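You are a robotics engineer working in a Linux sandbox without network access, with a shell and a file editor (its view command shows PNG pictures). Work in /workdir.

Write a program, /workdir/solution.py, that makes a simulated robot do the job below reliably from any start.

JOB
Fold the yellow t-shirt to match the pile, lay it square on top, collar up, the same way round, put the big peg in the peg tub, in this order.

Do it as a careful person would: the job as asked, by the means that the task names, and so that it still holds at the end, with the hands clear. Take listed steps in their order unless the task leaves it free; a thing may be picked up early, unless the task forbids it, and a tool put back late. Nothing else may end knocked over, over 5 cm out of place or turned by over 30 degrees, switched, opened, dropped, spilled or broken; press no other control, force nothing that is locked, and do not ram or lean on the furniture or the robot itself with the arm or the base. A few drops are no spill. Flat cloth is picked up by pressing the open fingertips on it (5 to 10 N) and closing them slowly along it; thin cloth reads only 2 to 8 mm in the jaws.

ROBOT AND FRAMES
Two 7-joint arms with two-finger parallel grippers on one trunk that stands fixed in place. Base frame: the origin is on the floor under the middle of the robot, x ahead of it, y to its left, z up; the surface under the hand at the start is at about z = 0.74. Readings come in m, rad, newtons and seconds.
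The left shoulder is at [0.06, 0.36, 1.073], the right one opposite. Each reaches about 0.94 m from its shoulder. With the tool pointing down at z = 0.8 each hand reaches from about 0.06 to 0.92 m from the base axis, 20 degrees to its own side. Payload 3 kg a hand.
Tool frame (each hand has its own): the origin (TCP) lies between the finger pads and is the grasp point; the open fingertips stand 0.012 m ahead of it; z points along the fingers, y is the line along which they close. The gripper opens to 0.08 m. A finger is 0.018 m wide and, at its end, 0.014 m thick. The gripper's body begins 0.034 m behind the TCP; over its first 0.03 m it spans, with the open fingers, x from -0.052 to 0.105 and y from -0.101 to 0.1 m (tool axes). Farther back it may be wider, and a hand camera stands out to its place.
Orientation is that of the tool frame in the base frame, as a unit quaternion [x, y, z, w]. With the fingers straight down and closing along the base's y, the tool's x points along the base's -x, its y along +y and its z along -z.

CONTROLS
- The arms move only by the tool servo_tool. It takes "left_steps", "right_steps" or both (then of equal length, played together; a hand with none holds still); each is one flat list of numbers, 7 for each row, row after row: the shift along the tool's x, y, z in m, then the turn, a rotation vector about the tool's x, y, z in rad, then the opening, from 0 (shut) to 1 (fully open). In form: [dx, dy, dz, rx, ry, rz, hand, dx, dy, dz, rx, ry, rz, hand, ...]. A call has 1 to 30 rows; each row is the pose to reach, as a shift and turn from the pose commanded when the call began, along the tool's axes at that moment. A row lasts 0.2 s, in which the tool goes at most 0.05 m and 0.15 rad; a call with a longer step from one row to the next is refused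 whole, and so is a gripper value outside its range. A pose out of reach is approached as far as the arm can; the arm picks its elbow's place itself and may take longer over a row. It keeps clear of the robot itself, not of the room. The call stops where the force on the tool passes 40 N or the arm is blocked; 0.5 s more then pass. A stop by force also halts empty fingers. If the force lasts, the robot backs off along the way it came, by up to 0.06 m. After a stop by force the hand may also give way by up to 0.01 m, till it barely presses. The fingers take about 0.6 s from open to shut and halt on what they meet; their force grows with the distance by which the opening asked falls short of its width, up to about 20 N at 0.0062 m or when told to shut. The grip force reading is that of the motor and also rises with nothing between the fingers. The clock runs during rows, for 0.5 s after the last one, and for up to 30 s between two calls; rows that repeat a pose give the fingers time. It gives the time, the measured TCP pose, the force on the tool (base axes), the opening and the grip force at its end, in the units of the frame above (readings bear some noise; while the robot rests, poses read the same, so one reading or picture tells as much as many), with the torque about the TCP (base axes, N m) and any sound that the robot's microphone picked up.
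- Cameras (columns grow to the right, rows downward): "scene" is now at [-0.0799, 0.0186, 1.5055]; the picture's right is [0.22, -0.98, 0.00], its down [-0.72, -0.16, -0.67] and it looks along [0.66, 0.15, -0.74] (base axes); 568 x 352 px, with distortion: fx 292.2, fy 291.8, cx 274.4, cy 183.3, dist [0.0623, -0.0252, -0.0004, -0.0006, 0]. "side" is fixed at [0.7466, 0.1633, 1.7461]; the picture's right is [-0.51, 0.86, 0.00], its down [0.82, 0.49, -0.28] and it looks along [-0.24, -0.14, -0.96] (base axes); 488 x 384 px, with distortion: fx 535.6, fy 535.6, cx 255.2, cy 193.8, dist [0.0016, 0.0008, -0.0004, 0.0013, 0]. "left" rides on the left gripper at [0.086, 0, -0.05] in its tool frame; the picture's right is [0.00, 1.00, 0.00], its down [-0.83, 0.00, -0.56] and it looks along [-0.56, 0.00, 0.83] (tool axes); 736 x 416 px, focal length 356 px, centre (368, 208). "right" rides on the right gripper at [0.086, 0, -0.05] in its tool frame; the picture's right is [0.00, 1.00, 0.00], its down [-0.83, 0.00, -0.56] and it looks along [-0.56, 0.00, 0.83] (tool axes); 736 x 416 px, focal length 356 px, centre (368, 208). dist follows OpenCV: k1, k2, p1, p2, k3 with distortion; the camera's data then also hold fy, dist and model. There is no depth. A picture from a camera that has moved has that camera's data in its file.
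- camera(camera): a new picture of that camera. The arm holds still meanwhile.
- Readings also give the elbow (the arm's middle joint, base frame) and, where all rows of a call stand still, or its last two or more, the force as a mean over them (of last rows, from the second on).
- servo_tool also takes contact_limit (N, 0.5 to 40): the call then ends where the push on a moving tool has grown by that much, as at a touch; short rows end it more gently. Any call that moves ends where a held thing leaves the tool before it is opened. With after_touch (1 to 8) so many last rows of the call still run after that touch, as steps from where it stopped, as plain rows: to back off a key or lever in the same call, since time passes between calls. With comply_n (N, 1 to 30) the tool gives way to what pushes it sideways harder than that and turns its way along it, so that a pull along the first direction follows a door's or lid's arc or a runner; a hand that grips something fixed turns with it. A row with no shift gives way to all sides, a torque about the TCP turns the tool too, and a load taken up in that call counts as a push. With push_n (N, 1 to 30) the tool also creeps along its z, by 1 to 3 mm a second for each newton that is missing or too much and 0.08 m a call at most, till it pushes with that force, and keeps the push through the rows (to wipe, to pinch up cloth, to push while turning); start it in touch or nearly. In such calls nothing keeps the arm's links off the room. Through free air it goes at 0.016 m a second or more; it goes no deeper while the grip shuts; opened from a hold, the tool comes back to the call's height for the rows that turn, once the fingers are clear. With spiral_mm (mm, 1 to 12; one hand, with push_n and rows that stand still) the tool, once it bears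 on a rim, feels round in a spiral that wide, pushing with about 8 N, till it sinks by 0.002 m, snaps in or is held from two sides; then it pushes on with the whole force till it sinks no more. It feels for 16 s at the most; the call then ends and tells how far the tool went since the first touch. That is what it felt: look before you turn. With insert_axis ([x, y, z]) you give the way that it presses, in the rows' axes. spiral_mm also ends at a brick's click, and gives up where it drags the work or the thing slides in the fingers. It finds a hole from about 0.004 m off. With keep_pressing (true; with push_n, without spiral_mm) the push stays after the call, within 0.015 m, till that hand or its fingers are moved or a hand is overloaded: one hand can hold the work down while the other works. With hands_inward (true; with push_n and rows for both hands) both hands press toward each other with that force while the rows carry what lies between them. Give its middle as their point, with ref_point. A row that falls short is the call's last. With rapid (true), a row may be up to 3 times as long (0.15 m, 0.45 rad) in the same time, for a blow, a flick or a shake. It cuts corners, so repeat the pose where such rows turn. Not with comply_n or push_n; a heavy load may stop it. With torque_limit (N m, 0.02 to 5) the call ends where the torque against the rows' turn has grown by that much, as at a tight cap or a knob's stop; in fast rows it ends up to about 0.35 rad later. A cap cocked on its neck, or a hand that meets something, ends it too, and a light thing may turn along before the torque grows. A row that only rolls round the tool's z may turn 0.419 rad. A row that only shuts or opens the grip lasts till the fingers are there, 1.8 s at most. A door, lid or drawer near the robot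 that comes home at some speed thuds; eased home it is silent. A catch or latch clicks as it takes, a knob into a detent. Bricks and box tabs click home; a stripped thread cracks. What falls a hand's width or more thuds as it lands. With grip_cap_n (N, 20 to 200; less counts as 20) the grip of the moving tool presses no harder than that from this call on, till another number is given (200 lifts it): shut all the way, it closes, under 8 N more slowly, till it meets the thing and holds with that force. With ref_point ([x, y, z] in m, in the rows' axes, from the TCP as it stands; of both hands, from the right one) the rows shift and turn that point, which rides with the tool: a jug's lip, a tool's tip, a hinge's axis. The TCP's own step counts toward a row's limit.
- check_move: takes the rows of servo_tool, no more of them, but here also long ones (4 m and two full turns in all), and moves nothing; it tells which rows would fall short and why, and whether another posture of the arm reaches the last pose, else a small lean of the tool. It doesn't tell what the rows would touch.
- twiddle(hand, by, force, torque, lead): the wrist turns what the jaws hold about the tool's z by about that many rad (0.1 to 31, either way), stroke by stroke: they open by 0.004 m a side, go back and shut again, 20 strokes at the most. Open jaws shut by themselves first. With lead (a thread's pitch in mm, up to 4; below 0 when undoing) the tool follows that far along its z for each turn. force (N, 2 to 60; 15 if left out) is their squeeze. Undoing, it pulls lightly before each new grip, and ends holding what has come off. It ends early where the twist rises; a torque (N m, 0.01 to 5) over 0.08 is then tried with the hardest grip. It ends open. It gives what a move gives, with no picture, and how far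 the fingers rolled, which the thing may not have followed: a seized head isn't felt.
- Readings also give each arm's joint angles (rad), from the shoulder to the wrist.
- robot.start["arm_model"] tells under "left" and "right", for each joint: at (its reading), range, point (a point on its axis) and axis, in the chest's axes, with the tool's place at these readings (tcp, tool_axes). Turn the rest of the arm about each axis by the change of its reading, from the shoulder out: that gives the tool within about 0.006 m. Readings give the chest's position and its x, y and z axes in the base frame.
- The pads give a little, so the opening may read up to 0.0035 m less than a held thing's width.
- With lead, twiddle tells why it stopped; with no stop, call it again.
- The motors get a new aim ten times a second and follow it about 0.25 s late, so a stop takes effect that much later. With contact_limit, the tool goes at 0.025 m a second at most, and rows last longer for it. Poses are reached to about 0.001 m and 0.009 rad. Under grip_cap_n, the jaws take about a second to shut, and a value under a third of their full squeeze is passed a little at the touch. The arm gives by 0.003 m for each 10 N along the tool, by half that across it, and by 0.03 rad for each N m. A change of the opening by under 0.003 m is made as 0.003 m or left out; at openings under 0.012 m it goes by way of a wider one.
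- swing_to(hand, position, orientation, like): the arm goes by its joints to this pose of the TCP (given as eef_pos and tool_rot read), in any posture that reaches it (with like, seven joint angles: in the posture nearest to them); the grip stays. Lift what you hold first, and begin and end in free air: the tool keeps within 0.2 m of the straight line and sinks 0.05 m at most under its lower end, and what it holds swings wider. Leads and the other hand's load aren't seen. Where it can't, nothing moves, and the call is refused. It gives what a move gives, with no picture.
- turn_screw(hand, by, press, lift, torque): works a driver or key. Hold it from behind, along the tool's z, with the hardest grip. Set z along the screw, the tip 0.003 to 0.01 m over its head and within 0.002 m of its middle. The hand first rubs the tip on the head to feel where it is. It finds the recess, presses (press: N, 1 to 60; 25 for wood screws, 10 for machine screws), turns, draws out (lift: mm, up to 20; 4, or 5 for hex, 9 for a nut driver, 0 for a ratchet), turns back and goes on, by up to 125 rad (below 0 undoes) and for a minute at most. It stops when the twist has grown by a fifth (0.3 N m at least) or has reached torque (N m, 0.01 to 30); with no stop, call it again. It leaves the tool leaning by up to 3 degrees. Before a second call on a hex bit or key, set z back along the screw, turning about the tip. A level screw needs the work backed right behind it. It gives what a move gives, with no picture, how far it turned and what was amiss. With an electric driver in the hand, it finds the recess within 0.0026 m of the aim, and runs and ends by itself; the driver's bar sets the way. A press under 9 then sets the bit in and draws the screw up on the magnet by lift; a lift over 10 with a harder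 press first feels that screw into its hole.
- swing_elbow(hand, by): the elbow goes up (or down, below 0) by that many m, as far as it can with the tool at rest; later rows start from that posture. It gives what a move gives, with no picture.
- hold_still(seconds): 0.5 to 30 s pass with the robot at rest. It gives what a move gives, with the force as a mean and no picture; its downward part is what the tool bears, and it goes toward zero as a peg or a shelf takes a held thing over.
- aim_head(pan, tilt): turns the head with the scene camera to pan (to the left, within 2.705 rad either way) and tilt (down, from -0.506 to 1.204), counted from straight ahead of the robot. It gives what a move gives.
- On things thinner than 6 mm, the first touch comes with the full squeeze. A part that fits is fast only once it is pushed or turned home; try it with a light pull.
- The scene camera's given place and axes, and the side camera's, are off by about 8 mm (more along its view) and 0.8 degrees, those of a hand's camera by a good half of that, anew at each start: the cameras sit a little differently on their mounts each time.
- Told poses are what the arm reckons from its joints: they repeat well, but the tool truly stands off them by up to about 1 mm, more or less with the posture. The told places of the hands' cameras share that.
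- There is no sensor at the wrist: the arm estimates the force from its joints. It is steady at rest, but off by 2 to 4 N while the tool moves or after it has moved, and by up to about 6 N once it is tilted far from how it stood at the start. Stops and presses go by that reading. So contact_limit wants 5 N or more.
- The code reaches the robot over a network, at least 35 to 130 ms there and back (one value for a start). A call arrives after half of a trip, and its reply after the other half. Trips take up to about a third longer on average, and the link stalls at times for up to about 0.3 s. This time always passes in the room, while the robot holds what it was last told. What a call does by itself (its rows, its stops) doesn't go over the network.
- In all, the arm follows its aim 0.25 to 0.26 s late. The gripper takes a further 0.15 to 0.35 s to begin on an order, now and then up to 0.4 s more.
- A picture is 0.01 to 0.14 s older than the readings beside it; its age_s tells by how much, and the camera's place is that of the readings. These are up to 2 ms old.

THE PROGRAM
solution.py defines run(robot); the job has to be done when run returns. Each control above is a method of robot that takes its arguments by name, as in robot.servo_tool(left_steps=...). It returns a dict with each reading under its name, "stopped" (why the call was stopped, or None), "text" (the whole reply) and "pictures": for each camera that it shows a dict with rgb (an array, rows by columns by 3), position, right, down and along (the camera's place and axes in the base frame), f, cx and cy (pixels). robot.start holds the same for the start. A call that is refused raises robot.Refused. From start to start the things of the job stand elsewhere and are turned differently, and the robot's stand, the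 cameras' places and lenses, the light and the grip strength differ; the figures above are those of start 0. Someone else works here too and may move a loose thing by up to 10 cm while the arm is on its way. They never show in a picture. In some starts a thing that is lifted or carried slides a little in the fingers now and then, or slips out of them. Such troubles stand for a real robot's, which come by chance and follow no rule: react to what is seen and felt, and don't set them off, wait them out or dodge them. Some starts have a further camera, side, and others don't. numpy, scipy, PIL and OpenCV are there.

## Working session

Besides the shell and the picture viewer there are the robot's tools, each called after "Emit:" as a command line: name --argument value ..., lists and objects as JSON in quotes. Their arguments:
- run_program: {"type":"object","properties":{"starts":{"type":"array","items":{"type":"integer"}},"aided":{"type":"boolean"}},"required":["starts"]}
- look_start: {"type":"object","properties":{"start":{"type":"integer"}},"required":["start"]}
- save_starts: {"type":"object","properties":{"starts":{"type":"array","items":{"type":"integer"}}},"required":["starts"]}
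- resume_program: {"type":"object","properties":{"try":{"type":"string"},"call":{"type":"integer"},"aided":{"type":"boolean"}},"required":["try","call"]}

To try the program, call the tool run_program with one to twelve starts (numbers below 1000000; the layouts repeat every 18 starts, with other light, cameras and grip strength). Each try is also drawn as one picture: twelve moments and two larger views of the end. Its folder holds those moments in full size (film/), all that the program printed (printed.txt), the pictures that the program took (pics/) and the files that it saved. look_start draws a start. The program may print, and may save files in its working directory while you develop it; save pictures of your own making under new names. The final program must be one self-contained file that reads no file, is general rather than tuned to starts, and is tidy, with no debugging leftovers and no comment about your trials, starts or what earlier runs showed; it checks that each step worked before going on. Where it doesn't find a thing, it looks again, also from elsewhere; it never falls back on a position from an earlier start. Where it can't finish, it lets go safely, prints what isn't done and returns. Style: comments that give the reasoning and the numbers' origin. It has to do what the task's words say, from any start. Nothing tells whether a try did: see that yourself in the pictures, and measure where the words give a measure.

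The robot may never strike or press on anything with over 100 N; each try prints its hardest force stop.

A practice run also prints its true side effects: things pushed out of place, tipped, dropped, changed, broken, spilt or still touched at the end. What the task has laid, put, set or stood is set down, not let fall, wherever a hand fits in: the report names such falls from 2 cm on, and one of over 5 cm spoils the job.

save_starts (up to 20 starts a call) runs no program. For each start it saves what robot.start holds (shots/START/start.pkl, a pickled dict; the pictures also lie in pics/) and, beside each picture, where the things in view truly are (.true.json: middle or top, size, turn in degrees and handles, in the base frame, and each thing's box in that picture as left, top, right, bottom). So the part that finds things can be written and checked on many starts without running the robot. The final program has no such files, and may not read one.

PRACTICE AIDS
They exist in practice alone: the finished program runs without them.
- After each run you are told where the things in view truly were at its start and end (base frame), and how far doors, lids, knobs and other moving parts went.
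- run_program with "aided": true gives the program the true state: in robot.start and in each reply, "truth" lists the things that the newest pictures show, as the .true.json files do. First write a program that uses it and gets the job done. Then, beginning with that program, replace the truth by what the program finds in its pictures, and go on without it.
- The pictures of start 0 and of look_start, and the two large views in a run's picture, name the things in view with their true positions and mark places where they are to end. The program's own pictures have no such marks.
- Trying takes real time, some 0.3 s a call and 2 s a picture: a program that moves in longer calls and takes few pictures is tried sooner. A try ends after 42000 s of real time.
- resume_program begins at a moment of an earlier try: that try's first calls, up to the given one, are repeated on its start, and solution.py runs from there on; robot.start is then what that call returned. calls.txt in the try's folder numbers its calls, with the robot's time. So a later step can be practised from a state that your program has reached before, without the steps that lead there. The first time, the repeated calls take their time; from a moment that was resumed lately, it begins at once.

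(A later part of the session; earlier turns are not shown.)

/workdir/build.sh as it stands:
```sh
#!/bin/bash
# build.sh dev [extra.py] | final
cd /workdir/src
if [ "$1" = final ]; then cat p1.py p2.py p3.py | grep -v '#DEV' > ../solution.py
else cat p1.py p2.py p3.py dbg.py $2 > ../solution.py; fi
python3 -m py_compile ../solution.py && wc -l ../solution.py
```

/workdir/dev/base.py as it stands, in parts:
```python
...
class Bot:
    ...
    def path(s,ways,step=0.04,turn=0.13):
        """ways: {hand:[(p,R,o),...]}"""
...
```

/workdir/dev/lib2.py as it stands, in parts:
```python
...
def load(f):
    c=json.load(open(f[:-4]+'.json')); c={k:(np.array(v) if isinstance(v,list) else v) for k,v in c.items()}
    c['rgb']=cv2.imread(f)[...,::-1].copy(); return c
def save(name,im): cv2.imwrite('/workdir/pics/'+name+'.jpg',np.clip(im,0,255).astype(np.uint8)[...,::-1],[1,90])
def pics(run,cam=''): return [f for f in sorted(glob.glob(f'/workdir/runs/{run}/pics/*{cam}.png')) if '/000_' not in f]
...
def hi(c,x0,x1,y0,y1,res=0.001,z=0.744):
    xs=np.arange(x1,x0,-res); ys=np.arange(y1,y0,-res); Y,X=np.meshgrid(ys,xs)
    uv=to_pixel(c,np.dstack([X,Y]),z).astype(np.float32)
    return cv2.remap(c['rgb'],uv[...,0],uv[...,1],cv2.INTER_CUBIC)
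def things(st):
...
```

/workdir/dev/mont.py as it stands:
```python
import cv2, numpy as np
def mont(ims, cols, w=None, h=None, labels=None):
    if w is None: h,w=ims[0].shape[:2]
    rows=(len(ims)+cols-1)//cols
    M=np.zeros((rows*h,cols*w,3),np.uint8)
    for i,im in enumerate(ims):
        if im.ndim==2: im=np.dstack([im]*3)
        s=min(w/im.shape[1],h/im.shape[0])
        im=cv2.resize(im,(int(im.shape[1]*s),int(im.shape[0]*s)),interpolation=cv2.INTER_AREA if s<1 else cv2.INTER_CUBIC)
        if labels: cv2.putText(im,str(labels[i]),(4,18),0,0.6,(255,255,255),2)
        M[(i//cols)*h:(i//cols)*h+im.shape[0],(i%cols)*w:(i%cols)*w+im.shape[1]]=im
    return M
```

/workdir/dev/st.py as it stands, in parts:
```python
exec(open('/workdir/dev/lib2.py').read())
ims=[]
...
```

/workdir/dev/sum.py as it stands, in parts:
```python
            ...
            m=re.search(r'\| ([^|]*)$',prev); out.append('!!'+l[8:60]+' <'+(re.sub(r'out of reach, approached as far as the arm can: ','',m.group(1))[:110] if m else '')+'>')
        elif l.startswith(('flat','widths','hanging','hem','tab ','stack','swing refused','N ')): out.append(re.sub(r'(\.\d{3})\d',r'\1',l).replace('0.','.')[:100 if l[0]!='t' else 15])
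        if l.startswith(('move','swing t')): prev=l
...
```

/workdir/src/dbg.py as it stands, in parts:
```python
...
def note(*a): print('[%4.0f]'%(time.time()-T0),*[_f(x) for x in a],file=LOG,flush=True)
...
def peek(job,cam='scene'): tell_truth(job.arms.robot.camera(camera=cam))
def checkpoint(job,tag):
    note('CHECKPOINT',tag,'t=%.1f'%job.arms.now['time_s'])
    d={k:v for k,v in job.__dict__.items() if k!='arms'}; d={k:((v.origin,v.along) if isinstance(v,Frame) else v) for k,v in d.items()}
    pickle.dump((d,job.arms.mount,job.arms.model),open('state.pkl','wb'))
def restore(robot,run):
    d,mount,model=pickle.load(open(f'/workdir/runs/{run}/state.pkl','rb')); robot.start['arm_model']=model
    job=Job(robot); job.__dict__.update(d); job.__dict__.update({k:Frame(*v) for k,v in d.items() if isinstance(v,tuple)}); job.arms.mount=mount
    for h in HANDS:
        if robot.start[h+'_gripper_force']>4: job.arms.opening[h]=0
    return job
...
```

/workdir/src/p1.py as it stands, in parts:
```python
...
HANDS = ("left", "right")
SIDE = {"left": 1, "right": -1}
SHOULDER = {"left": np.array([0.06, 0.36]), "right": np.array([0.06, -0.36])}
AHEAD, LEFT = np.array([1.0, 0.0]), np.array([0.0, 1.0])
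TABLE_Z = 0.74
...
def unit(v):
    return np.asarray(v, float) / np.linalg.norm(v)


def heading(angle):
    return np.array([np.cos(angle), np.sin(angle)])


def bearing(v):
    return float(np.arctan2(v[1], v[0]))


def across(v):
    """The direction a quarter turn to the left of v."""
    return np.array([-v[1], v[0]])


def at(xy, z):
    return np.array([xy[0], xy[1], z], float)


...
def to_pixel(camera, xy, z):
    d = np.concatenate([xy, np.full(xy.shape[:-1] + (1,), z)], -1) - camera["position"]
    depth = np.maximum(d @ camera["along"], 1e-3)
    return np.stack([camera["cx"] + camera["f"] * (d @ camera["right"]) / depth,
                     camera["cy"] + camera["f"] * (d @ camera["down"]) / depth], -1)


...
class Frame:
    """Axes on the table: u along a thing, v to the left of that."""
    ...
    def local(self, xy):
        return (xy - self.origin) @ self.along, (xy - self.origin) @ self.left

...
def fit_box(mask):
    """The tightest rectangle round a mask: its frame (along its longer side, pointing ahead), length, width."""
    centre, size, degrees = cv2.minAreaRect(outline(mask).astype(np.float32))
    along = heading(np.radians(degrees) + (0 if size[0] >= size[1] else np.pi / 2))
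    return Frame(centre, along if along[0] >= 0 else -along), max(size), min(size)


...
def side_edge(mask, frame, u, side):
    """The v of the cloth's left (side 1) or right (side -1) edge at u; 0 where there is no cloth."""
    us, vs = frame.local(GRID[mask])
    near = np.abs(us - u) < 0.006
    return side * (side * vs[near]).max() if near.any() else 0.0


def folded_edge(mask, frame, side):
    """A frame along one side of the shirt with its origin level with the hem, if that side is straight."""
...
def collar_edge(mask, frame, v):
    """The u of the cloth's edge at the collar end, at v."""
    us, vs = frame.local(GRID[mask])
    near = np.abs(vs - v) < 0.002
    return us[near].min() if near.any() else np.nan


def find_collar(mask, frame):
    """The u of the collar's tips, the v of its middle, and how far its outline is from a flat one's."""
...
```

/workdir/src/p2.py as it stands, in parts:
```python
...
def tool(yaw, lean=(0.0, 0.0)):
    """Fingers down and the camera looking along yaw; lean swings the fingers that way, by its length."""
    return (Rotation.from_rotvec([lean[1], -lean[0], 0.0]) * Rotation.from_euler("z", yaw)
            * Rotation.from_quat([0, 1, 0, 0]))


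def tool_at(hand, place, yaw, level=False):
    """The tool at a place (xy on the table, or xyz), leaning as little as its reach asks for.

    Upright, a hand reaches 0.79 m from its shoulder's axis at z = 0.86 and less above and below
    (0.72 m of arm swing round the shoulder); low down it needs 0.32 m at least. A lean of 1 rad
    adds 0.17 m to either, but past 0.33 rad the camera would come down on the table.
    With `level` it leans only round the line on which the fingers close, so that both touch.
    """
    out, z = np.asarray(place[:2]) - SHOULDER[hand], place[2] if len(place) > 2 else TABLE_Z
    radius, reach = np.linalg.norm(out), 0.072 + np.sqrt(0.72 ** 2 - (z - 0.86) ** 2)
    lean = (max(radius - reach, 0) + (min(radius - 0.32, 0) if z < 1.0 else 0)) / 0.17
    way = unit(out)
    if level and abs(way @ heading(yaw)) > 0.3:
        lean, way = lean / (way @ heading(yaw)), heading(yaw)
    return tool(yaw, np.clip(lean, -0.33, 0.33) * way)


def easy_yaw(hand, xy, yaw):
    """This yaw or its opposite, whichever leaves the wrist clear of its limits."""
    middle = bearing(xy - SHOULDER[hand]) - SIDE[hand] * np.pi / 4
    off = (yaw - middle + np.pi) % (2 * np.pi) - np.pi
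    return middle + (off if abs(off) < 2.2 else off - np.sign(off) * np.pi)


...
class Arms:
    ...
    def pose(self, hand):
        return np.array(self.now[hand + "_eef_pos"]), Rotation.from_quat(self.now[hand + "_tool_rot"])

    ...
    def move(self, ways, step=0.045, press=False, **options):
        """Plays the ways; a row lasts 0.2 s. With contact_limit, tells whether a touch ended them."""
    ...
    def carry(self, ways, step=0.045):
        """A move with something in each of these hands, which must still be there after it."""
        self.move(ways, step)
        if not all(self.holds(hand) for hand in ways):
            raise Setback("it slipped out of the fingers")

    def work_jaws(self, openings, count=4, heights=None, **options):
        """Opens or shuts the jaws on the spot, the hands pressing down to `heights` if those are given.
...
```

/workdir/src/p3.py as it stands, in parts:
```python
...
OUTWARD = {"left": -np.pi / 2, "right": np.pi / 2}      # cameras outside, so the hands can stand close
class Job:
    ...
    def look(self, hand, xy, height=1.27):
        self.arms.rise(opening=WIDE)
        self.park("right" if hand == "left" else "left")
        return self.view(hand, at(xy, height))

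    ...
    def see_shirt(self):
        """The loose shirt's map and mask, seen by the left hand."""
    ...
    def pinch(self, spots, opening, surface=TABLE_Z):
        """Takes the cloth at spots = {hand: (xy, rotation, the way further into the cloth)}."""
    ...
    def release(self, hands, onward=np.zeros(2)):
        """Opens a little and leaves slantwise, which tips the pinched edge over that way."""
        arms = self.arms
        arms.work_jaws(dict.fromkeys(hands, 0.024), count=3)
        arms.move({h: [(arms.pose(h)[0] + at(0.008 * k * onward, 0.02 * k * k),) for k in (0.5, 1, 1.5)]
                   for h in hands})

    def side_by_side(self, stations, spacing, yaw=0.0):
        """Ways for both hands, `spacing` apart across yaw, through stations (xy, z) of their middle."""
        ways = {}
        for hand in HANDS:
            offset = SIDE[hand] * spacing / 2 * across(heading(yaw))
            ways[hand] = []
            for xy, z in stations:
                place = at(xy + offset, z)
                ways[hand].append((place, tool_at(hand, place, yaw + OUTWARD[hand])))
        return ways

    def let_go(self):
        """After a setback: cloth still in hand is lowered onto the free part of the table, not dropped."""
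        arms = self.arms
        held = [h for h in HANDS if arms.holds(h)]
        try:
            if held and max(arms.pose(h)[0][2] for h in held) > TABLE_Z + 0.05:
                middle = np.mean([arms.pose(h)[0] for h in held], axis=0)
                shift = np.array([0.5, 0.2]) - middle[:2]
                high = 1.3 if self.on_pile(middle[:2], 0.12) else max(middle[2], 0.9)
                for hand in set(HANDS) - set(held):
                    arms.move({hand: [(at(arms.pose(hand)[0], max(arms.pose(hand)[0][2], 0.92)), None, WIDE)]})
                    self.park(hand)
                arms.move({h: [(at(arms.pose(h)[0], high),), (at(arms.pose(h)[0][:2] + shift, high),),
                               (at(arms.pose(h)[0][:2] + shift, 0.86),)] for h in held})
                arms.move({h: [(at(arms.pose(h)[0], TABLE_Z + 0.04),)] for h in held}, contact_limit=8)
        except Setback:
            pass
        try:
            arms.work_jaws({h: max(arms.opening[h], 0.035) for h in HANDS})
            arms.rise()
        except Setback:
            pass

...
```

```bash
cd /workdir; cat > dev/folds.py <<'E'
exec(open('/workdir/dev/lib2.py').read())
import re
# pictures of the shirt at each "widths"/"flat?" decision
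run=sys.argv[1]; ims=[]
for st in sys.argv[2:]:
    d=f'{run}_start{st}'; L=open(f'/workdir/runs/{d}/log.txt').read().split('\n')
    calls=[l for l in open(f'/workdir/runs/{d}/calls.txt')]
    T=None;last=''
    ev=[]
    for l in L:
        if 'TRUTH' in l: T=l.split('TRUTH')[1].split("'C'")[0]
        if 'CHECKPOINT' in l: t=float(l.split('t=')[1]); TT=T
        if ('flat?' in l and '-0.4' in l) or 'widths' in l:
            k=l[7:30]
            ev.append((t,l[7:],TT))
    keep=[e for i,e in enumerate(ev) if i==0 or e[0]-ev[i-1][0]>22 ][:3]
    for t,l,TT in keep:
        print(st,t,re.sub(r'(\.\d{3})\d',r'\1',l).replace('0.','.'),'\n     ',re.sub(r' \.7[4-9]\d*\]',']',TT))
        best=min(pics(d,'left'),key=lambda f:abs(float(re.search(r'([\d.]+) s',calls[int(os.path.basename(f)[:3])-1]).group(1))-t)) if 0 else None
print(calls[:3])
E
python3 dev/folds.py 023 540 541 542 543 545 546 549 550 551 555 557
```

```text
540 125.5 flat? [.779 .191] 1.000 .317 collar -.439 .007 .002 
       [[[.772 .349] [.776 .042] [.467 .023] [.464 .339]] [.351 .19] .95 .768 
540 153.1 widths [.263 .260 .275] collar -.437 -.003 .003 yaw -1.520 
       [[[.777 .251] [.776 .022] [.451 .015] [.468 .322]] [.357 .092] .79 .776 
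540 182.1 widths [.190 .186 .189] collar -.437 .003 .002 yaw -.460 
       [[[.78 .125] [.779 .035] [.453 .016] [.467 .075]] [.359 .1] .55 .778 
541 207.5 flat? [.781 .189] 1.000 .316 collar -.437 -.001 .003 
       [[[.776 .031] [.778 .346] [.471 .364] [.494 .032]] [.357 .184] .92 .767 
541 235.9 widths [.268 .263 .292] collar -.434 -.009 .003 yaw -1.128 
       [[[.777 .017] [.777 .258] [.451 .329] [.487 .024]] [.362 .089] .78 .777 
541 265.4 widths [.178 .182 .189] collar -.437 -.001 .003 yaw .681 
       [[[.784 .025] [.778 .123] [.453 .064] [.493 .009]] [.366 .092] .54 .775 
542 157.0 flat? [.787 .195] 2.000 .317 collar -.438 .013 .003 
       [[[.774 .352] [.768 .041] [.5 .019] [.498 .355]] [.359 .193] .92 .779 
542 184.0 widths [.264 .267 .274] collar -.437 .005 .002 yaw -1.307 
       [[[.781 .257] [.769 .036] [.494 .029] [.473 .334]] [.366 .098] .81 .779 
542 212.4 widths [.192 .194 .200] collar -.438 .011 .002 yaw -.114 
       [[[.785 .162] [.772 .053] [.497 .034] [.471 .092]] [.368 .109] .57 .779 
543 129.8 flat? [.777 .188] -2.000 .320 collar -.436 -.003 .003 
       [[[.778 .352] [.769 .039] [.464 .026] [.46 .34]] [.355 .2] .95 .769 
543 157.8 widths [.266 .259 .278] collar -.439 -.009 .003 yaw -3.529 
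       [[[.779 .239] [.774 .016] [.46 .044] [.47 .313]] [.355 .086] .78 .777 
543 196.7 widths [.181 .180 .183] collar -.440 -.007 .003 yaw -2.443 
       [[[.776 .095] [.777 .035] [.462 .045] [.462 .075]] [.357 .093] .53 .781 
545 124.9 flat? [.820 .190] -1.000 .316 collar -.435 .003 .003 
       [[[.814 .352] [.822 .036] [.517 .018] [.521 .351]] [.396 .199] .93 .77 
545 154.7 widths [.272 .257 .288] collar -.439 -.021 .003 yaw -4.261 
       [[[.812 .25] [.818 -.005] [.52 .055] [.497 .327]] [.397 .085] .78 .777 
545 223.5 widths [.182 .184 .184] collar -.439 -.019 .003 yaw -3.290 
       [[[.807 .096] [.82 .004] [.523 .045] [.474 .089]] [.399 .089] .54 .776 
546 184.2 flat? [.777 .185] -2.000 .314 collar -.434 .003 .002 
       [[[.772 .347] [.777 .033] [.491 .007] [.489 .347]] [.356 .203] .91 .769 
546 215.8 widths [.259 .255 .267] collar -.440 -.007 .002 yaw -3.163 
       [[[.776 .233] [.78 .027] [.474 .012] [.492 .26]] [.357 .089] .75 .777 
546 242.8 widths [.189 .184 .177] collar -.441 -.007 .002 yaw -2.241 
       [[[.775 .12] [.783 .04] [.477 .019] [.473 .147]] [.359 .095] .52 .777 
549 166.7 flat? [.783 .202] -1.000 .318 collar -.440 .005 .002 
       [[[.779 .364] [.777 .046] [.464 .042] [.499 .37]] [.357 .214] .94 .768 
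549 202.5 widths [.268 .257 .285] collar -.440 -.019 .002 yaw -4.763 
       [[[.783 .255] [.778 .009] [.464 .046] [.455 .347]] [.359 .102] .77 .773 
549 240.6 widths [.180 .177 .176] collar -.439 -.013 .002 yaw -5.356 
       [[[.776 .116] [.778 .025] [.456 .039] [.433 .074]] [.361 .119] .53 .778 
550 149.2 flat? [.785 .205] -1.000 .319 collar -.441 .005 .002 
       [[[.778 .369] [.776 .049] [.469 .033] [.494 .364]] [.356 .216] .94 .769 
550 177.1 widths [.262 .257 .269] collar -.437 -.007 .003 yaw -3.710 
       [[[.791 .256] [.773 .037] [.469 .06] [.48 .346]] [.362 .112] .77 .777 
550 214.6 widths [.183 .179 .168] collar -.439 -.005 .003 yaw -4.373 
       [[[.783 .135] [.769 .05] [.461 .05] [.443 .121]] [.36 .132] .52 .774 
551 119.7 flat? [.776 .190] .000 .316 collar -.432 .015 .002 
       [[[.775 .35] [.778 .034] [.466 .014] [.483 .339]] [.36 .202] .93 .772 
551 147.3 widths [.259 .262 .276] collar -.438 .011 .002 yaw -1.783 
       [[[.788 .24] [.78 .038] [.455 .026] [.481 .329]] [.366 .099] .78 .773 
551 175.9 widths [.203 .196 .193] collar -.439 .011 .002 yaw -1.669 
       [[[.793 .162] [.782 .05] [.456 .039] [.466 .124]] [.369 .111] .58 .772 
555 184.8 flat? [.782 .190] .000 .320 collar -.438 .015 .002 
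       [[[.782 .353] [.776 .034] [.466 .019] [.497 .344]] [.356 .203] .94 .772 
555 213.0 widths [.267 .265 .274] collar -.436 .003 .002 yaw -2.257 
       [[[.785 .251] [.778 .021] [.459 .031] [.471 .337]] [.359 .098] .79 .777 
555 242.8 widths [.197 .196 .198] collar -.440 .005 .002 yaw -1.881 
       [[[.783 .13] [.781 .033] [.46 .035] [.454 .112]] [.361 .108] .58 .777 
557 121.0 flat? [.826 .208] .000 .316 collar -.439 .013 .002 
       [[[.815 .366] [.821 .054] [.517 .022] [.53 .386]] [.4 .22] .95 .769 
557 153.2 widths [.263 .261 .283] collar -.438 -.001 .002 yaw -3.237 
       [[[.824 .264] [.825 .05] [.507 .052] [.504 .358]] [.406 .119] .8 .772 
['1 1.7 s swing_to\n', '2 6.6 s swing_to\n', '3 6.6 s camera\n']
```

```bash
cd /workdir; cat > dev/folds.py <<'E'
exec(open('/workdir/dev/lib2.py').read())
import re
# pictures of the shirt: flat, after the right fold, after the left fold
run=sys.argv[1]; ims=[]
for st in sys.argv[2:]:
    d=f'{run}_start{st}'; L=open(f'/workdir/runs/{d}/log.txt').read().split('\n')
    calls={int(l.split()[0]):float(l.split()[1]) for l in open(f'/workdir/runs/{d}/calls.txt')}
    ev=[]
    for l in L:
        if 'CHECKPOINT' in l: t=float(l.split('t=')[1])
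        if ('flat?' in l and '-0.4' in l) or 'widths' in l: ev.append(t)
    keep=[e for i,e in enumerate(ev) if i==len(ev)-1 or ev[i+1]-e>22 ][:3]
    for t in keep:
        f=min(pics(d,'left'),key=lambda f:abs(calls[int(os.path.basename(f)[:3])]-t))
        im=hi(load(f),0.32,0.86,-0.1,0.5,0.0016).copy(); cv2.putText(im,st,(5,20),0,0.6,(255,0,0),2); ims.append(im)
    ims+=[ims[-1]*0]*(3-len(keep))
save('a',mont(ims,3,375,338))
E
python3 dev/folds.py 023 540 545 549 550
```

```text
Traceback (most recent call last):
  File "/workdir/dev/folds.py", line 14, in <module>
    f=min(pics(d,'left'),key=lambda f:abs(calls[int(os.path.basename(f)[:3])]-t))
  File "/workdir/dev/folds.py", line 14, in <lambda>
    f=min(pics(d,'left'),key=lambda f:abs(calls[int(os.path.basename(f)[:3])]-t))
                                          ~~~~~^^^^^^^^^^^^^^^^^^^^^^^^^^^^^^
KeyError: 210
```

View /workdir/pics/a.jpg

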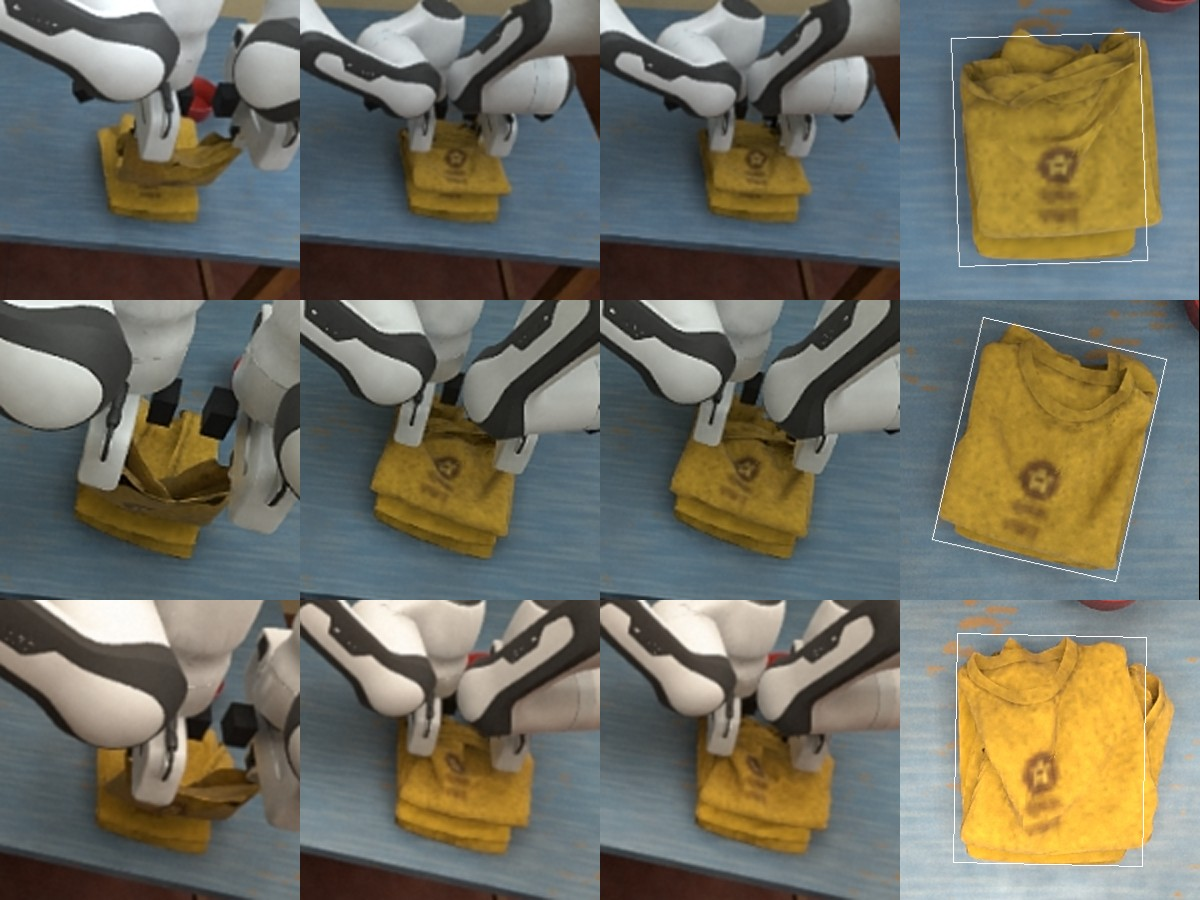

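```bash
cd /workdir; python3 -c "
import json;print({k:v for k,v in json.load(open('runs/023_start540/pics/005_left.json')).items()})"; ls runs/023_start540/pics/*left.png | tr '\n' ' ' | sed 's/runs.023_start540.pics.//g'; grep -n camera runs/023_start540/calls.txt | head -12
```

```text
000_left.png 004_left.png 007_left.png 009_left.png 024_left.png 055_left.png 074_left.png 092_left.png 110_left.png 136_left.png 164_left.png 185_left.png 210_left.png 3:3 7.1 s camera
5:5 12.4 s camera
7:7 14.7 s camera
10:10 22.1 s camera
12:12 27.4 s camera
14:14 29.7 s camera
16:16 32.0 s camera
19:19 39.5 s camera
28:28 60.5 s camera
42:42 93.4 s camera
56:56 125.7 s camera
71:71 153.2 s cameraTraceback (most recent call last):
  File "<string>", line 2, in <module>
    import json;print({k:v for k,v in json.load(open('runs/023_start540/pics/005_left.json')).items()})
                                                ~~~~^^^^^^^^^^^^^^^^^^^^^^^^^^^^^^^^^^^^^^^^
FileNotFoundError: [Errno 2] No such file or directory: 'runs/023_start540/pics/005_left.json'
```

```bash
cd /workdir; cat >> dev/lib2.py <<'E'
def timed_pics(run):
    ts=[float(l.split()[1]) for l in open(f'/workdir/runs/{run}/calls.txt') if l.split()[-1]=='camera']; P=pics(run)
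    return list(zip(ts[-len(P):],P))
E
python3 - <<'E'
s=open('/workdir/dev/folds.py').read()
s=s.replace("f=min(pics(d,'left'),key=lambda f:abs(calls[int(os.path.basename(f)[:3])]-t))","f=min(timed_pics(d),key=lambda f:abs(f[0]-t))[1]")
open('/workdir/dev/folds.py','w').write(s)
E
python3 dev/folds.py 023 540 545 549 550
```

```text
(no output)
```

View /workdir/pics/a.jpg

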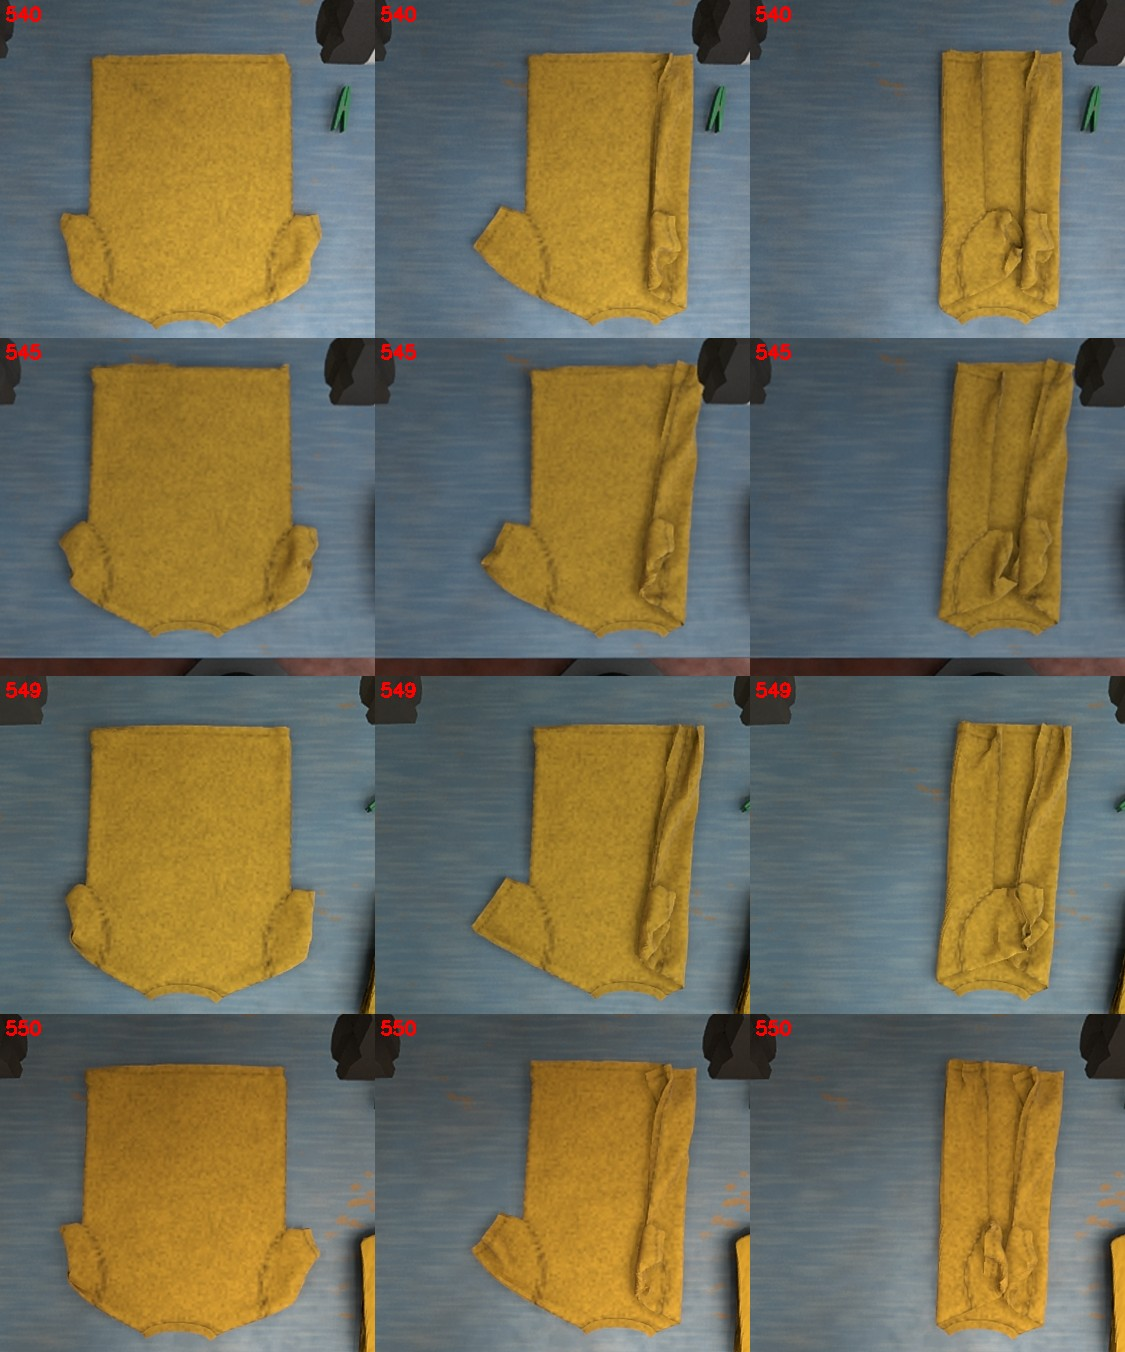

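```bash
cd /workdir; awk '/widths \[0.18/{f=1} f' runs/023_start550/log.txt | sed -e 's/^\[ *[0-9]*\] *//' -e 's/  */ /g' -e 's/q\[[^]]*\]//g' | cut -c1-230 | head -30; cat > dev/seq.py <<'E'
exec(open('/workdir/dev/lib2.py').read())
run=sys.argv[1]; T=things(int(run.split('start')[1]))['folded yellow t-shirt']; p=T['c']; ims=[]
for f in pics(run,'scene')[-4:]:
    c=load(f); q=to_pixel(c,p[:2],0.9).astype(int); im=cv2.copyMakeBorder(c['rgb'],140,140,140,140,0)
    ims.append(cv2.resize(im[q[1]+30:q[1]+250,q[0]+30:q[0]+250],(550,550),interpolation=cv2.INTER_CUBIC))
save('a',mont(ims,2,550,550))
E
python3 dev/seq.py 023_start550
```

```text
widths [0.1832 0.1797 0.1684] collar -0.4395 -0.0050 0.0030 yaw -4.3730
swing t=217.9 l [0.42 0.45 1.05] F[ 0 0 -2] o80.0 g0 | r [ 0.42 -0.45 1.05] F[ 0 -1 0] o23.7 g0 | 
swing t=220.1 l [0.42 0.45 1.05] F[ 0 -1 -3] o80.0 g0 | r [ 0.455 -0.157 1.199] F[ 2 -1 2] o23.7 g0 | 
move t=222.2 l [0.42 0.45 1.05] F[ 0 -1 -2] o80.0 g0 | r [ 0.454 -0.157 1.2 ] F[1 0 2] o80.0 g0 | 
TRUTH [[[.783 .135 .757] [.769 .05 .76] [.461 .05 .756] [.443 .121 .751]] [.36 .132 .742] .52 .774 'C' [[.795 .184 .745] [.364 .203 .742] [.366 .034 .747] [.774 .003 .75]]]
pile [0.4130 -0.1530] -0.0000 0.2180 0.1820 0.7760 print [-0.0234 0.0060] 0.0006
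swing t=224.5 l [0.382 0.188 0.879] F[-2 0 -1] o80.0 g0 | r [ 0.454 -0.157 1.2 ] F[ 2 -1 0] o80.0 g0 | 
swing t=227.0 l [0.381 0.188 0.88 ] F[-3 1 0] o80.0 g0 | r [0.374 0.063 0.879] F[ 2 -2 2] o80.0 g0 | 
move t=228.6 l [0.382 0.188 0.786] F[-1 0 0] o49.0 g0 | r [0.375 0.063 0.786] F[ 1 -1 1] o42.9 g0 | 
move t=230.3 l [0.381 0.188 0.76 ] F[-2 -1 0] o32.0 g0 | r [0.374 0.063 0.76 ] F[1 1 0] o32.0 g0 | 
move t=232.5 l [0.382 0.187 0.756] F[ 0 -1 7] o2.2 g20 | r [0.375 0.064 0.756] F[0 1 8] o1.9 g28 | 
move t=233.5 l [0.382 0.187 0.765] F[-2 0 0] o2.2 g20 | r [0.375 0.064 0.765] F[ 1 -1 0] o1.9 g19 | 
hanging 0.3917 end 0.0628 spacing 0.1250 shift 0.0050
move t=238.3 l [0.581 0.177 1.219] F[-1 1 -3] o2.2 g20 | r [0.576 0.05 1.218] F[2 1 0] o1.9 g20 | 
move t=242.3 l [ 0.481 -0.086 1.218] F[0 0 0] o2.2 g20 | r [ 0.483 -0.21 1.219] F[ 1 -1 2] o1.9 g20 | 
TRUTH [[[.494 -.167 .809] [.547 -.22 .82] [.512 -.192 1.094] [.497 -.113 1.078]] [.436 -.136 1.207] .11 1.228 'C' [[.553 -.212 .819] [.476 -.069 1.202] [.432 -.187 1.228] [.511 -.262 .847]]]
move t=245.5 l [ 0.289 -0.086 1.006] F[-1 0 -1] o2.2 g19 | r [ 0.289 -0.211 1.006] F[2 0 1] o1.9 g20 | 
TRUTH [[[.504 -.163 .79] [.503 -.261 .748] [.332 -.187 .886] [.323 -.101 .871]] [.243 -.137 .991] .32 1.01 'C' [[.533 -.118 .793] [.272 -.072 1.001] [.236 -.189 1.009] [.495 -.275 .76]]]
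move t=248.8 l [ 0.476 -0.086 0.812] F[-2 -1 1] o2.2 g20 | r [ 0.475 -0.21 0.812] F[ 2 -1 3] o1.9 g20 | 
TRUTH [[[.507 -.161 .787] [.502 -.26 .751] [.43 -.194 .791] [.43 -.092 .789]] [.443 -.141 .818] .25 .832 'C' [[.534 -.116 .789] [.337 -.068 .797] [.326 -.25 .787] [.494 -.274 .762]]]
move t=250.8 l [ 0.476 -0.086 0.813] F[-2 0 1] o24.3 g0 | r [ 0.475 -0.21 0.813] F[ 2 -1 4] o24.0 g0 | 
TRUTH [[[.506 -.164 .79] [.499 -.26 .75] [.422 -.191 .789] [.429 -.092 .789]] [.435 -.141 .818] .25 .832 'C' [[.532 -.117 .792] [.335 -.068 .796] [.323 -.249 .794] [.492 -.273 .763]]]
move t=253.5 l [ 0.545 -0.085 0.853] F[-1 -1 -1] o24.3 g0 | r [ 0.545 -0.211 0.854] F[ 2 -1 1] o24.0 g0 | 
move t=255.1 l [ 0.545 -0.086 0.9 ] F[-2 0 0] o80.0 g0 | r [ 0.546 -0.211 0.9 ] F[2 0 1] o80.0 g0 | 
swing t=257.9 l [0.42 0.45 1.05] F[ 0 2 -1] o80.0 g0 | r [ 0.545 -0.211 0.9 ] F[ 1 -1 2] o80.0 g0 | 
swing t=261.1 l [0.42 0.45 1.049] F[-1 0 -2] o80.0 g0 | r [ 0.453 -0.153 1.15 ] F[ 2 -1 2] o80.0 g0 | 
TRUTH [[[.506 -.162 .787] [.501 -.26 .749] [.428 -.193 .794] [.429 -.092 .789]] [.517 -.13 .803] .28 .832 'C' [[.51 -.258 .753] [.496 -.062 .787] [.329 -.074 .798] [.331 -.256 .792]]]
swing t=263.5 l [0.42 0.45 1.049] F[-1 1 -2] o80.0 g0 | r [ 0.62 -0.24 1.22] F[0 0 1] o80.0 g0 | 
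TRUTH [[[.506 -.162 .787] [.501 -.26 .749] [.428 -.193 .794] [.429 -.092 .789]] [.517 -.13 .803] .28 .832 'C' [[.51 -.258 .753] [.496 -.062 .787] [.329 -.074 .798] [.331 -.256 .792]]]
peg [0.7530 -0.1070] -0.0000 tub [0.6316 -0.2192]
```

View /workdir/pics/a.jpg

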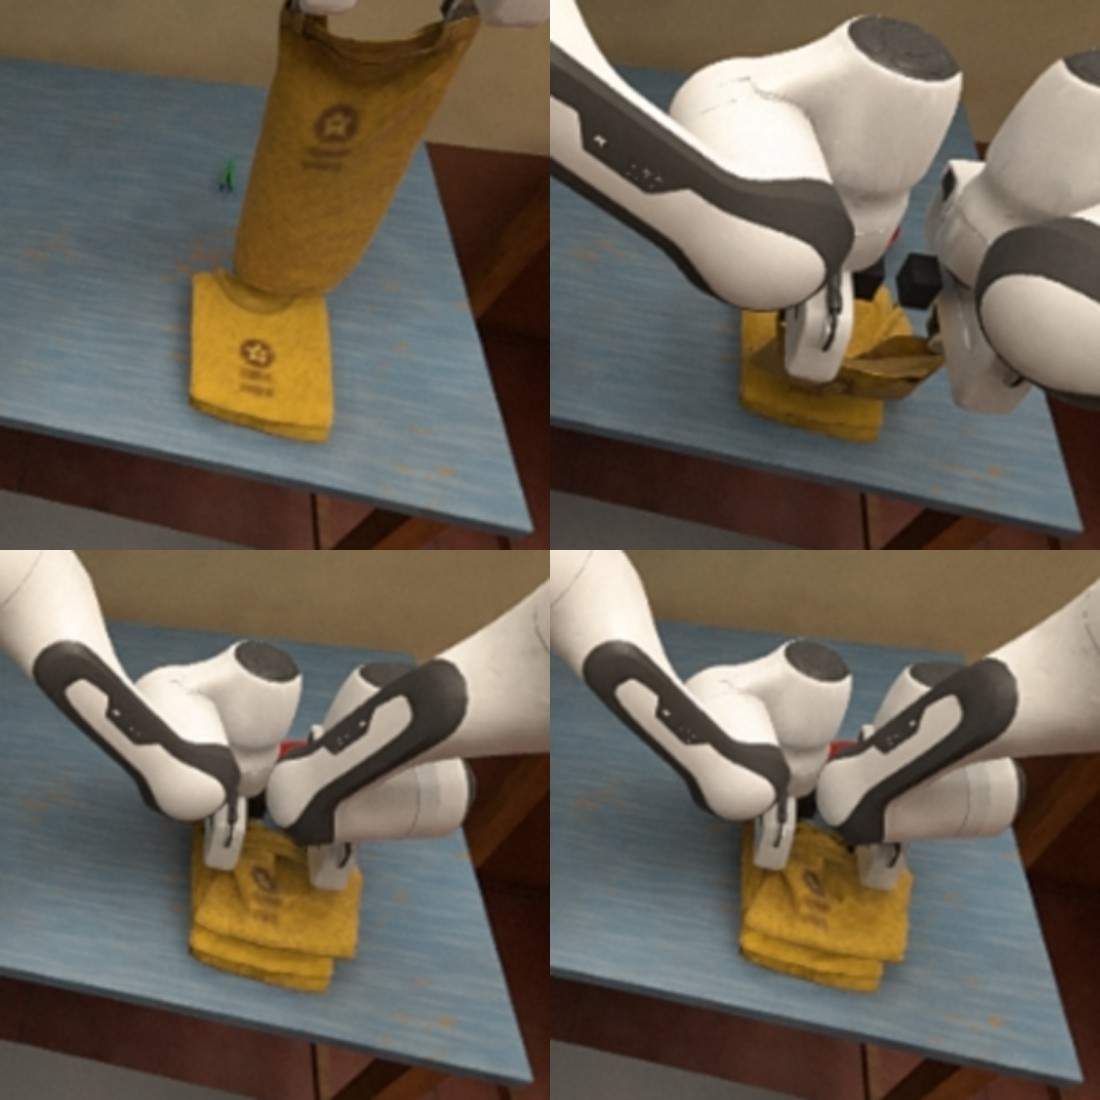

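```bash
cd /workdir; cat > dev/hang.py <<'E'
import re,glob,sys,numpy as np
np.set_printoptions(precision=3,suppress=True,linewidth=200)
def T(l):
    n=np.array([float(x) for x in re.findall(r'-?\d*\.\d+',l.split('TRUTH')[1])]); return n
for d in sorted(sum([glob.glob(f'/workdir/runs/{r}_start*') for r in sys.argv[1:]],[])):
    L=open(d+'/log.txt').read().split('\n')
    for i,l in enumerate(L):
        if 'hanging' not in l: continue
        before=[T(x) for x in L[:i] if 'TRUTH' in x]; 
        hands=lambda x:np.array([p.split() for p in re.findall(r' [lr] \[([^\]]*)\]',x)],float)
        h0=hands(L[i-1]); 
        j=next((k for k in range(i,len(L)) if 'TRUTH' in L[k] or 'SETB' in L[k]),None)
        if j is None or 'SETB' in L[j] or not before: continue
        h1=hands(L[j-1]); b,a=before[-1],T(L[j])
        def loc(h,p):
            left=h[0,:2]-h[1,:2]; left/=np.linalg.norm(left); al=np.array([left[1],-left[0]]); q=p[:,:2]-h[:,:2].mean(0)
            return q@al,q@left,p[:,2]-h[:,2].mean()
        u0,v0,_=loc(h0,b[:15].reshape(5,3)); u1,v1,z1=loc(h1,a[:15].reshape(5,3))
        print(d.split('/')[-1],'table v',v0[[0,1,4]],'u',u0[:2],'| hang v',v1[[0,1,4]],'u',u1[:2],'z',z1[:2],'dv %.3f'%(v1[:2].mean()-v0[:2].mean()), 'gaps',re.findall(r'o([\d.]+)',L[j-1]))
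E
python3 dev/hang.py 020 021 022 023
```

```text
021_start181 table v [-0.002 -0.083  0.012] u [0.397 0.396] | hang v [ 0.009 -0.064  0.006] u [0.027 0.036] z [-0.419 -0.405] dv 0.015 gaps ['2.0', '2.4']
022_start181 table v [ 0.033 -0.05   0.006] u [0.403 0.408] | hang v [ 0.002 -0.036  0.01 ] u [0.012 0.01 ] z [-0.406 -0.413] dv -0.009 gaps ['3.2', '2.0']
023_start540 table v [ 0.029 -0.061  0.001] u [0.396 0.396] | hang v [-0.019 -0.031  0.009] u [-0.001  0.021] z [-0.405 -0.404] dv -0.009 gaps ['2.2', '2.2']
023_start541 table v [-0.082  0.016  0.005] u [0.387 0.386] | hang v [-0.017 -0.     0.003] u [0.034 0.019] z [-0.388 -0.394] dv 0.024 gaps ['2.4', '2.4']
023_start542 table v [ 0.063 -0.046  0.005] u [0.39  0.379] | hang v [-0.022 -0.055 -0.007] u [0.01 0.04] z [-0.399 -0.389] dv -0.047 gaps ['2.1', '3.9']
023_start543 table v [ 0.021 -0.039  0.001] u [0.397 0.401] | hang v [-0.025 -0.014 -0.   ] u [0.032 0.011] z [-0.396 -0.408] dv -0.011 gaps ['2.2', '2.2']
023_start545 table v [ 0.025 -0.066 -0.006] u [0.384 0.402] | hang v [-0.047 -0.047 -0.025] u [0.017 0.032] z [-0.385 -0.417] dv -0.027 gaps ['2.2', '4.3']
023_start546 table v [ 0.035 -0.045  0.004] u [0.396 0.405] | hang v [-0.005 -0.076  0.004] u [0.017 0.024] z [-0.405 -0.42 ] dv -0.036 gaps ['3.2', '3.8']
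023_start549 table v [ 0.03  -0.06  -0.002] u [0.395 0.405] | hang v [-0.022 -0.037 -0.004] u [0.011 0.025] z [-0.399 -0.42 ] dv -0.015 gaps ['2.3', '2.0']
023_start550 table v [ 0.032 -0.053  0.005] u [0.403 0.394] | hang v [-0.019 -0.073  0.013] u [0.012 0.064] z [-0.41  -0.399] dv -0.036 gaps ['2.2', '1.9']
023_start554 table v [ 0.045 -0.057  0.012] u [0.405 0.401] | hang v [ 0.009 -0.085  0.017] u [0.047 0.046] z [-0.414 -0.399] dv -0.032 gaps ['2.2', '2.2']
023_start555 table v [ 0.053 -0.044  0.002] u [0.393 0.398] | hang v [0.045 0.002 0.016] u [0.029 0.016] z [-0.392 -0.397] dv 0.019 gaps ['2.9', '2.2']
```

```bash
cd /workdir; cp -r src src_v1; python3 - <<'E'
s=open('src/p2.py').read()
a=s.index('def tool_at'); b=s.index('def easy_yaw')
s=s[:a]+'''def tool_at(hand, place, yaw, level=False, lean=(0.0, 0.0)):
    """The tool at a place (xy on the table, or xyz), with that lean and as little more as its reach asks for.

    Upright, a hand reaches 0.79 m from its shoulder's axis at z = 0.86 and less above and below
    (0.72 m of arm swing round the shoulder); low down it needs 0.32 m at least. A lean of 1 rad
    adds 0.17 m to either. With `level` it leans only round the line on which the fingers close.
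    """
    out, z = np.asarray(place[:2]) - SHOULDER[hand], place[2] if len(place) > 2 else TABLE_Z
    way, lean = unit(out), np.asarray(lean, float)
    radius, reach = np.linalg.norm(out) - 0.17 * lean @ way, 0.072 + np.sqrt(0.72 ** 2 - (z - 0.86) ** 2)
    more = (max(radius - reach, 0) + (min(radius - 0.32, 0) if z < 1.0 else 0)) / 0.17
    if level and abs(way @ heading(yaw)) > 0.3:
        more, way = more / (way @ heading(yaw)), heading(yaw)
    lean = lean + more * way
    # Past 0.3 rad the gripper's body would come down on the table, past 0.25 rad its camera.
    limit = min((0.25 if lean @ heading(yaw) > 0.2 else 0.33) + 3 * max(z - 0.76, 0), 0.9)
    return tool(yaw, lean * min(1, limit / (np.linalg.norm(lean) + 1e-9)))


'''+s[b:]
open('src/p2.py','w').write(s)
s=open('src/p3.py').read()
a=s.index('    def side_by_side'); b=s.index('    def let_go')
s=s[:a]+'''    def side_by_side(self, stations, spacing, yaw=0.0):
        """Ways for both hands, `spacing` apart across yaw, through stations (xy, z) of their middle."""
        ways = {}
        for hand in HANDS:
            outward = SIDE[hand] * across(heading(yaw))
            ways[hand] = []
            for xy, z in stations:
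                place, lean = at(xy + spacing / 2 * outward, z), np.zeros(2)
                if spacing < 0.2:
                    # Once off the table, the wrists keep apart, and 0.42 m ahead so that the left arm clears the trunk.
                    lean = np.clip((z - 0.82) / 0.12, 0, 1) * (-0.25 * outward - max(0.42 - xy[0], 0) / 0.21 * AHEAD)
                ways[hand].append((place, tool_at(hand, place, yaw + OUTWARD[hand], lean=lean)))
        return ways

'''+s[b:]
open('src/p3.py','w').write(s)
E
cat > src/x_pack.py <<'E'

V=dict(depth=0.019,opening=0.032,over=0.015,z=0.030,sweep=0.05,d2=0.02,o2=0.04)
def side_pics(job):
    peek(job,'left')
def fold_across(self, cloth, frame, width):
    arms=self.arms
    tips, collar, _ = find_collar(cloth, frame)
    shift, spacing, yaw = np.clip(collar, -0.01, 0.01) / 2, np.clip(width - 0.045, 0.125, 0.15), bearing(frame.along)
    u = np.mean([collar_edge(cloth, frame, shift + s * spacing / 2) for s in (1, -1)]) + V["depth"]
    self.pinch({h: (frame.place(u, shift + SIDE[h] * spacing / 2), tool(yaw + OUTWARD[h]), frame.along) for h in HANDS}, V["opening"])
    u = frame.local(np.mean([arms.pose(h)[0][:2] for h in HANDS], axis=0))[0]
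    tail = u - tips + V["opening"]/2
    drag = max(frame.origin[0] - 0.016 - 0.75, 0)
    start, end = u - drag, -drag - V["opening"]/2 + V["over"] - tail
    hinge, radius = (start+end)/2, (end-start)/2
    note("N across", tail, drag, start, end)
    st=[(frame.place(start,shift),0.768)]
    st+=[(frame.place(hinge - radius*np.cos(t)*(1-0.15*abs(np.sin(2*t))), shift), 0.76+(TABLE_Z+V["z"]-0.76)*t/np.pi + 0.9*radius*np.sin(t)*(1-0.15*abs(np.sin(2*t)))) for t in np.linspace(np.pi/8,np.pi,8)]
    arms.carry(self.side_by_side(st,spacing,yaw),0.03)
    side_pics(self)
    arms.work_jaws(dict.fromkeys(HANDS, 0.024), count=3)
    side_pics(self)
    arms.move(self.side_by_side([(frame.place(end + V["sweep"]/2, shift), TABLE_Z + V["z"])], spacing, yaw), 0.012)
    side_pics(self)
    arms.move(self.side_by_side([(frame.place(end + V["sweep"], shift), TABLE_Z + V["z"]),(frame.place(end + V["sweep"]+0.02, shift), TABLE_Z + 0.07)], spacing, yaw), 0.012)
def carry_pack(self, cloth):
    arms=self.arms
    frame,length,width=fit_box(cloth)
    if abs(frame.along[0])<0.7: frame=Frame(frame.origin,across(frame.along)*np.sign(across(frame.along)[0])); length,width=width,length
    back=Frame(frame.origin,-frame.along); spacing=width-0.04; yaw=bearing(frame.along)
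    edge=-np.mean([collar_edge(cloth,back,s*spacing/2) for s in (1,-1)])
    u=edge-V["d2"]
    note("N pack",frame.origin,np.degrees(yaw),length,width,edge)
    self.pinch({h: (frame.place(u, SIDE[h] * spacing / 2), tool(yaw + OUTWARD[h]), -frame.along) for h in HANDS}, V["o2"])
    hang=u-V["o2"]/2+length/2
    arms.carry(self.side_by_side([(frame.place(u-0.04,0),0.84),(frame.place(u-hang*0.8,0),0.75+hang),(frame.place(u-hang,0),0.86+hang)],spacing,yaw),0.03)
    peek(self)
    pile,top=self.pile,self.pile_top; yaw=bearing(pile.along)
    end=-length/2+hang; land=end-hang-0.005
    arms.carry(self.side_by_side([(pile.place(land,0),top+hang+0.06)]*6,spacing,yaw),0.03)
    peek(self)
    st=[(pile.place(land+(end-land)*np.sin(t)*(1-0.1*np.sin(2*t)),0), top+0.025+(hang-0.02)*np.cos(t)*(1-0.1*np.sin(2*t))) for t in np.linspace(0,np.pi/2,7)]
    arms.carry(self.side_by_side(st,spacing,yaw),0.025)
    peek(self)
    self.release(HANDS,pile.along)
    self.look("right", pile.origin + 0.04 * AHEAD, 1.15)
def run(robot):
    job = restore(robot,'023_start%d'%START)
    try:
        cloth = job.see_shirt()[1]
        right, left = (folded_edge(cloth, job.folding, side) for side in (-1, 1))
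        frame = Frame((left.origin + right.origin) / 2, left.along + right.along)
        fold_across(job, cloth, frame, side_edge(cloth, frame, -0.38, 1) - side_edge(cloth, frame, -0.38, -1))
        cloth = job.see_shirt()[1]
        carry_pack(job, cloth)
    except Setback as why:
        note("SETBACK", why)
E
./build.sh dev x_pack.py; for s in 550 549 545; do grep -n "CHECK" runs/023_start$s/log.txt | tail -1; done; grep " 214\.\| 211\.\| 209\." runs/023_start550/calls.txt;  grep " 240\.\| 238\." runs/023_start549/calls.txt; grep " 223\.\| 221\." runs/023_start545/calls.txt
```

```text
1186 ../solution.py
123:[ 954] CHECKPOINT step t=214.6
125:[1178] CHECKPOINT step t=240.6
126:[ 969] CHECKPOINT step t=223.5
104 209.8 s swing_to
106 214.6 s servo_tool
107 214.8 s camera
107 238.2 s swing_to
108 240.6 s servo_tool
109 240.7 s camera
103 221.1 s swing_to
104 223.5 s servo_tool
105 223.6 s camera
```

Emit:
resume_program --try "023_start550" --call 107 --aided true

```text
start 550: the program ran to its end; ended at 295 s after 38 calls; force stops 0; side effects: none; picture: runs/026_start550/film.png
truly, at the start (base frame, m): yellow t-shirt middle [0.501, 0.436, 0.762], its own corners (two of the hem, then the upper outer ends) [[0.452, 0.409, 0.743], [0.504, 0.442, 0.742], [0.538, 0.377, 0.741], [0.448, 0.547, 0.742]], the middle of its top edge [0.544, 0.474, 0.742], 22% lying open; big peg middle [0.619, -0.097, 0.748], turned -74.0 degrees; peg tub top [0.63, -0.22, 0.744], turned -90.0 degrees; peg tub middle [0.63, -0.22, 0.765], turned -90.0 degrees; folded yellow t-shirt middle [0.415, -0.152, 0.771], turned -91.0 degrees; folded yellow t-shirt middle [0.413, -0.161, 0.75], turned -93.0 degrees
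truly, at the end (base frame, m): yellow t-shirt middle [0.383, -0.156, 0.795], its own corners (two of the hem, then the upper outer ends) [[0.492, -0.123, 0.791], [0.487, -0.206, 0.795], [0.392, -0.189, 0.789], [0.379, -0.105, 0.791]], the middle of its top edge [0.483, -0.132, 0.8], 27% lying open; big peg middle [0.751, -0.11, 0.748], turned -3.0 degrees; peg tub top [0.63, -0.22, 0.744], turned -90.0 degrees; folded yellow t-shirt middle [0.415, -0.152, 0.771], turned -91.0 degrees; folded yellow t-shirt middle [0.413, -0.161, 0.75], turned -93.0 degrees; peg tub middle [0.63, -0.22, 0.765], turned -90.0 degrees
```

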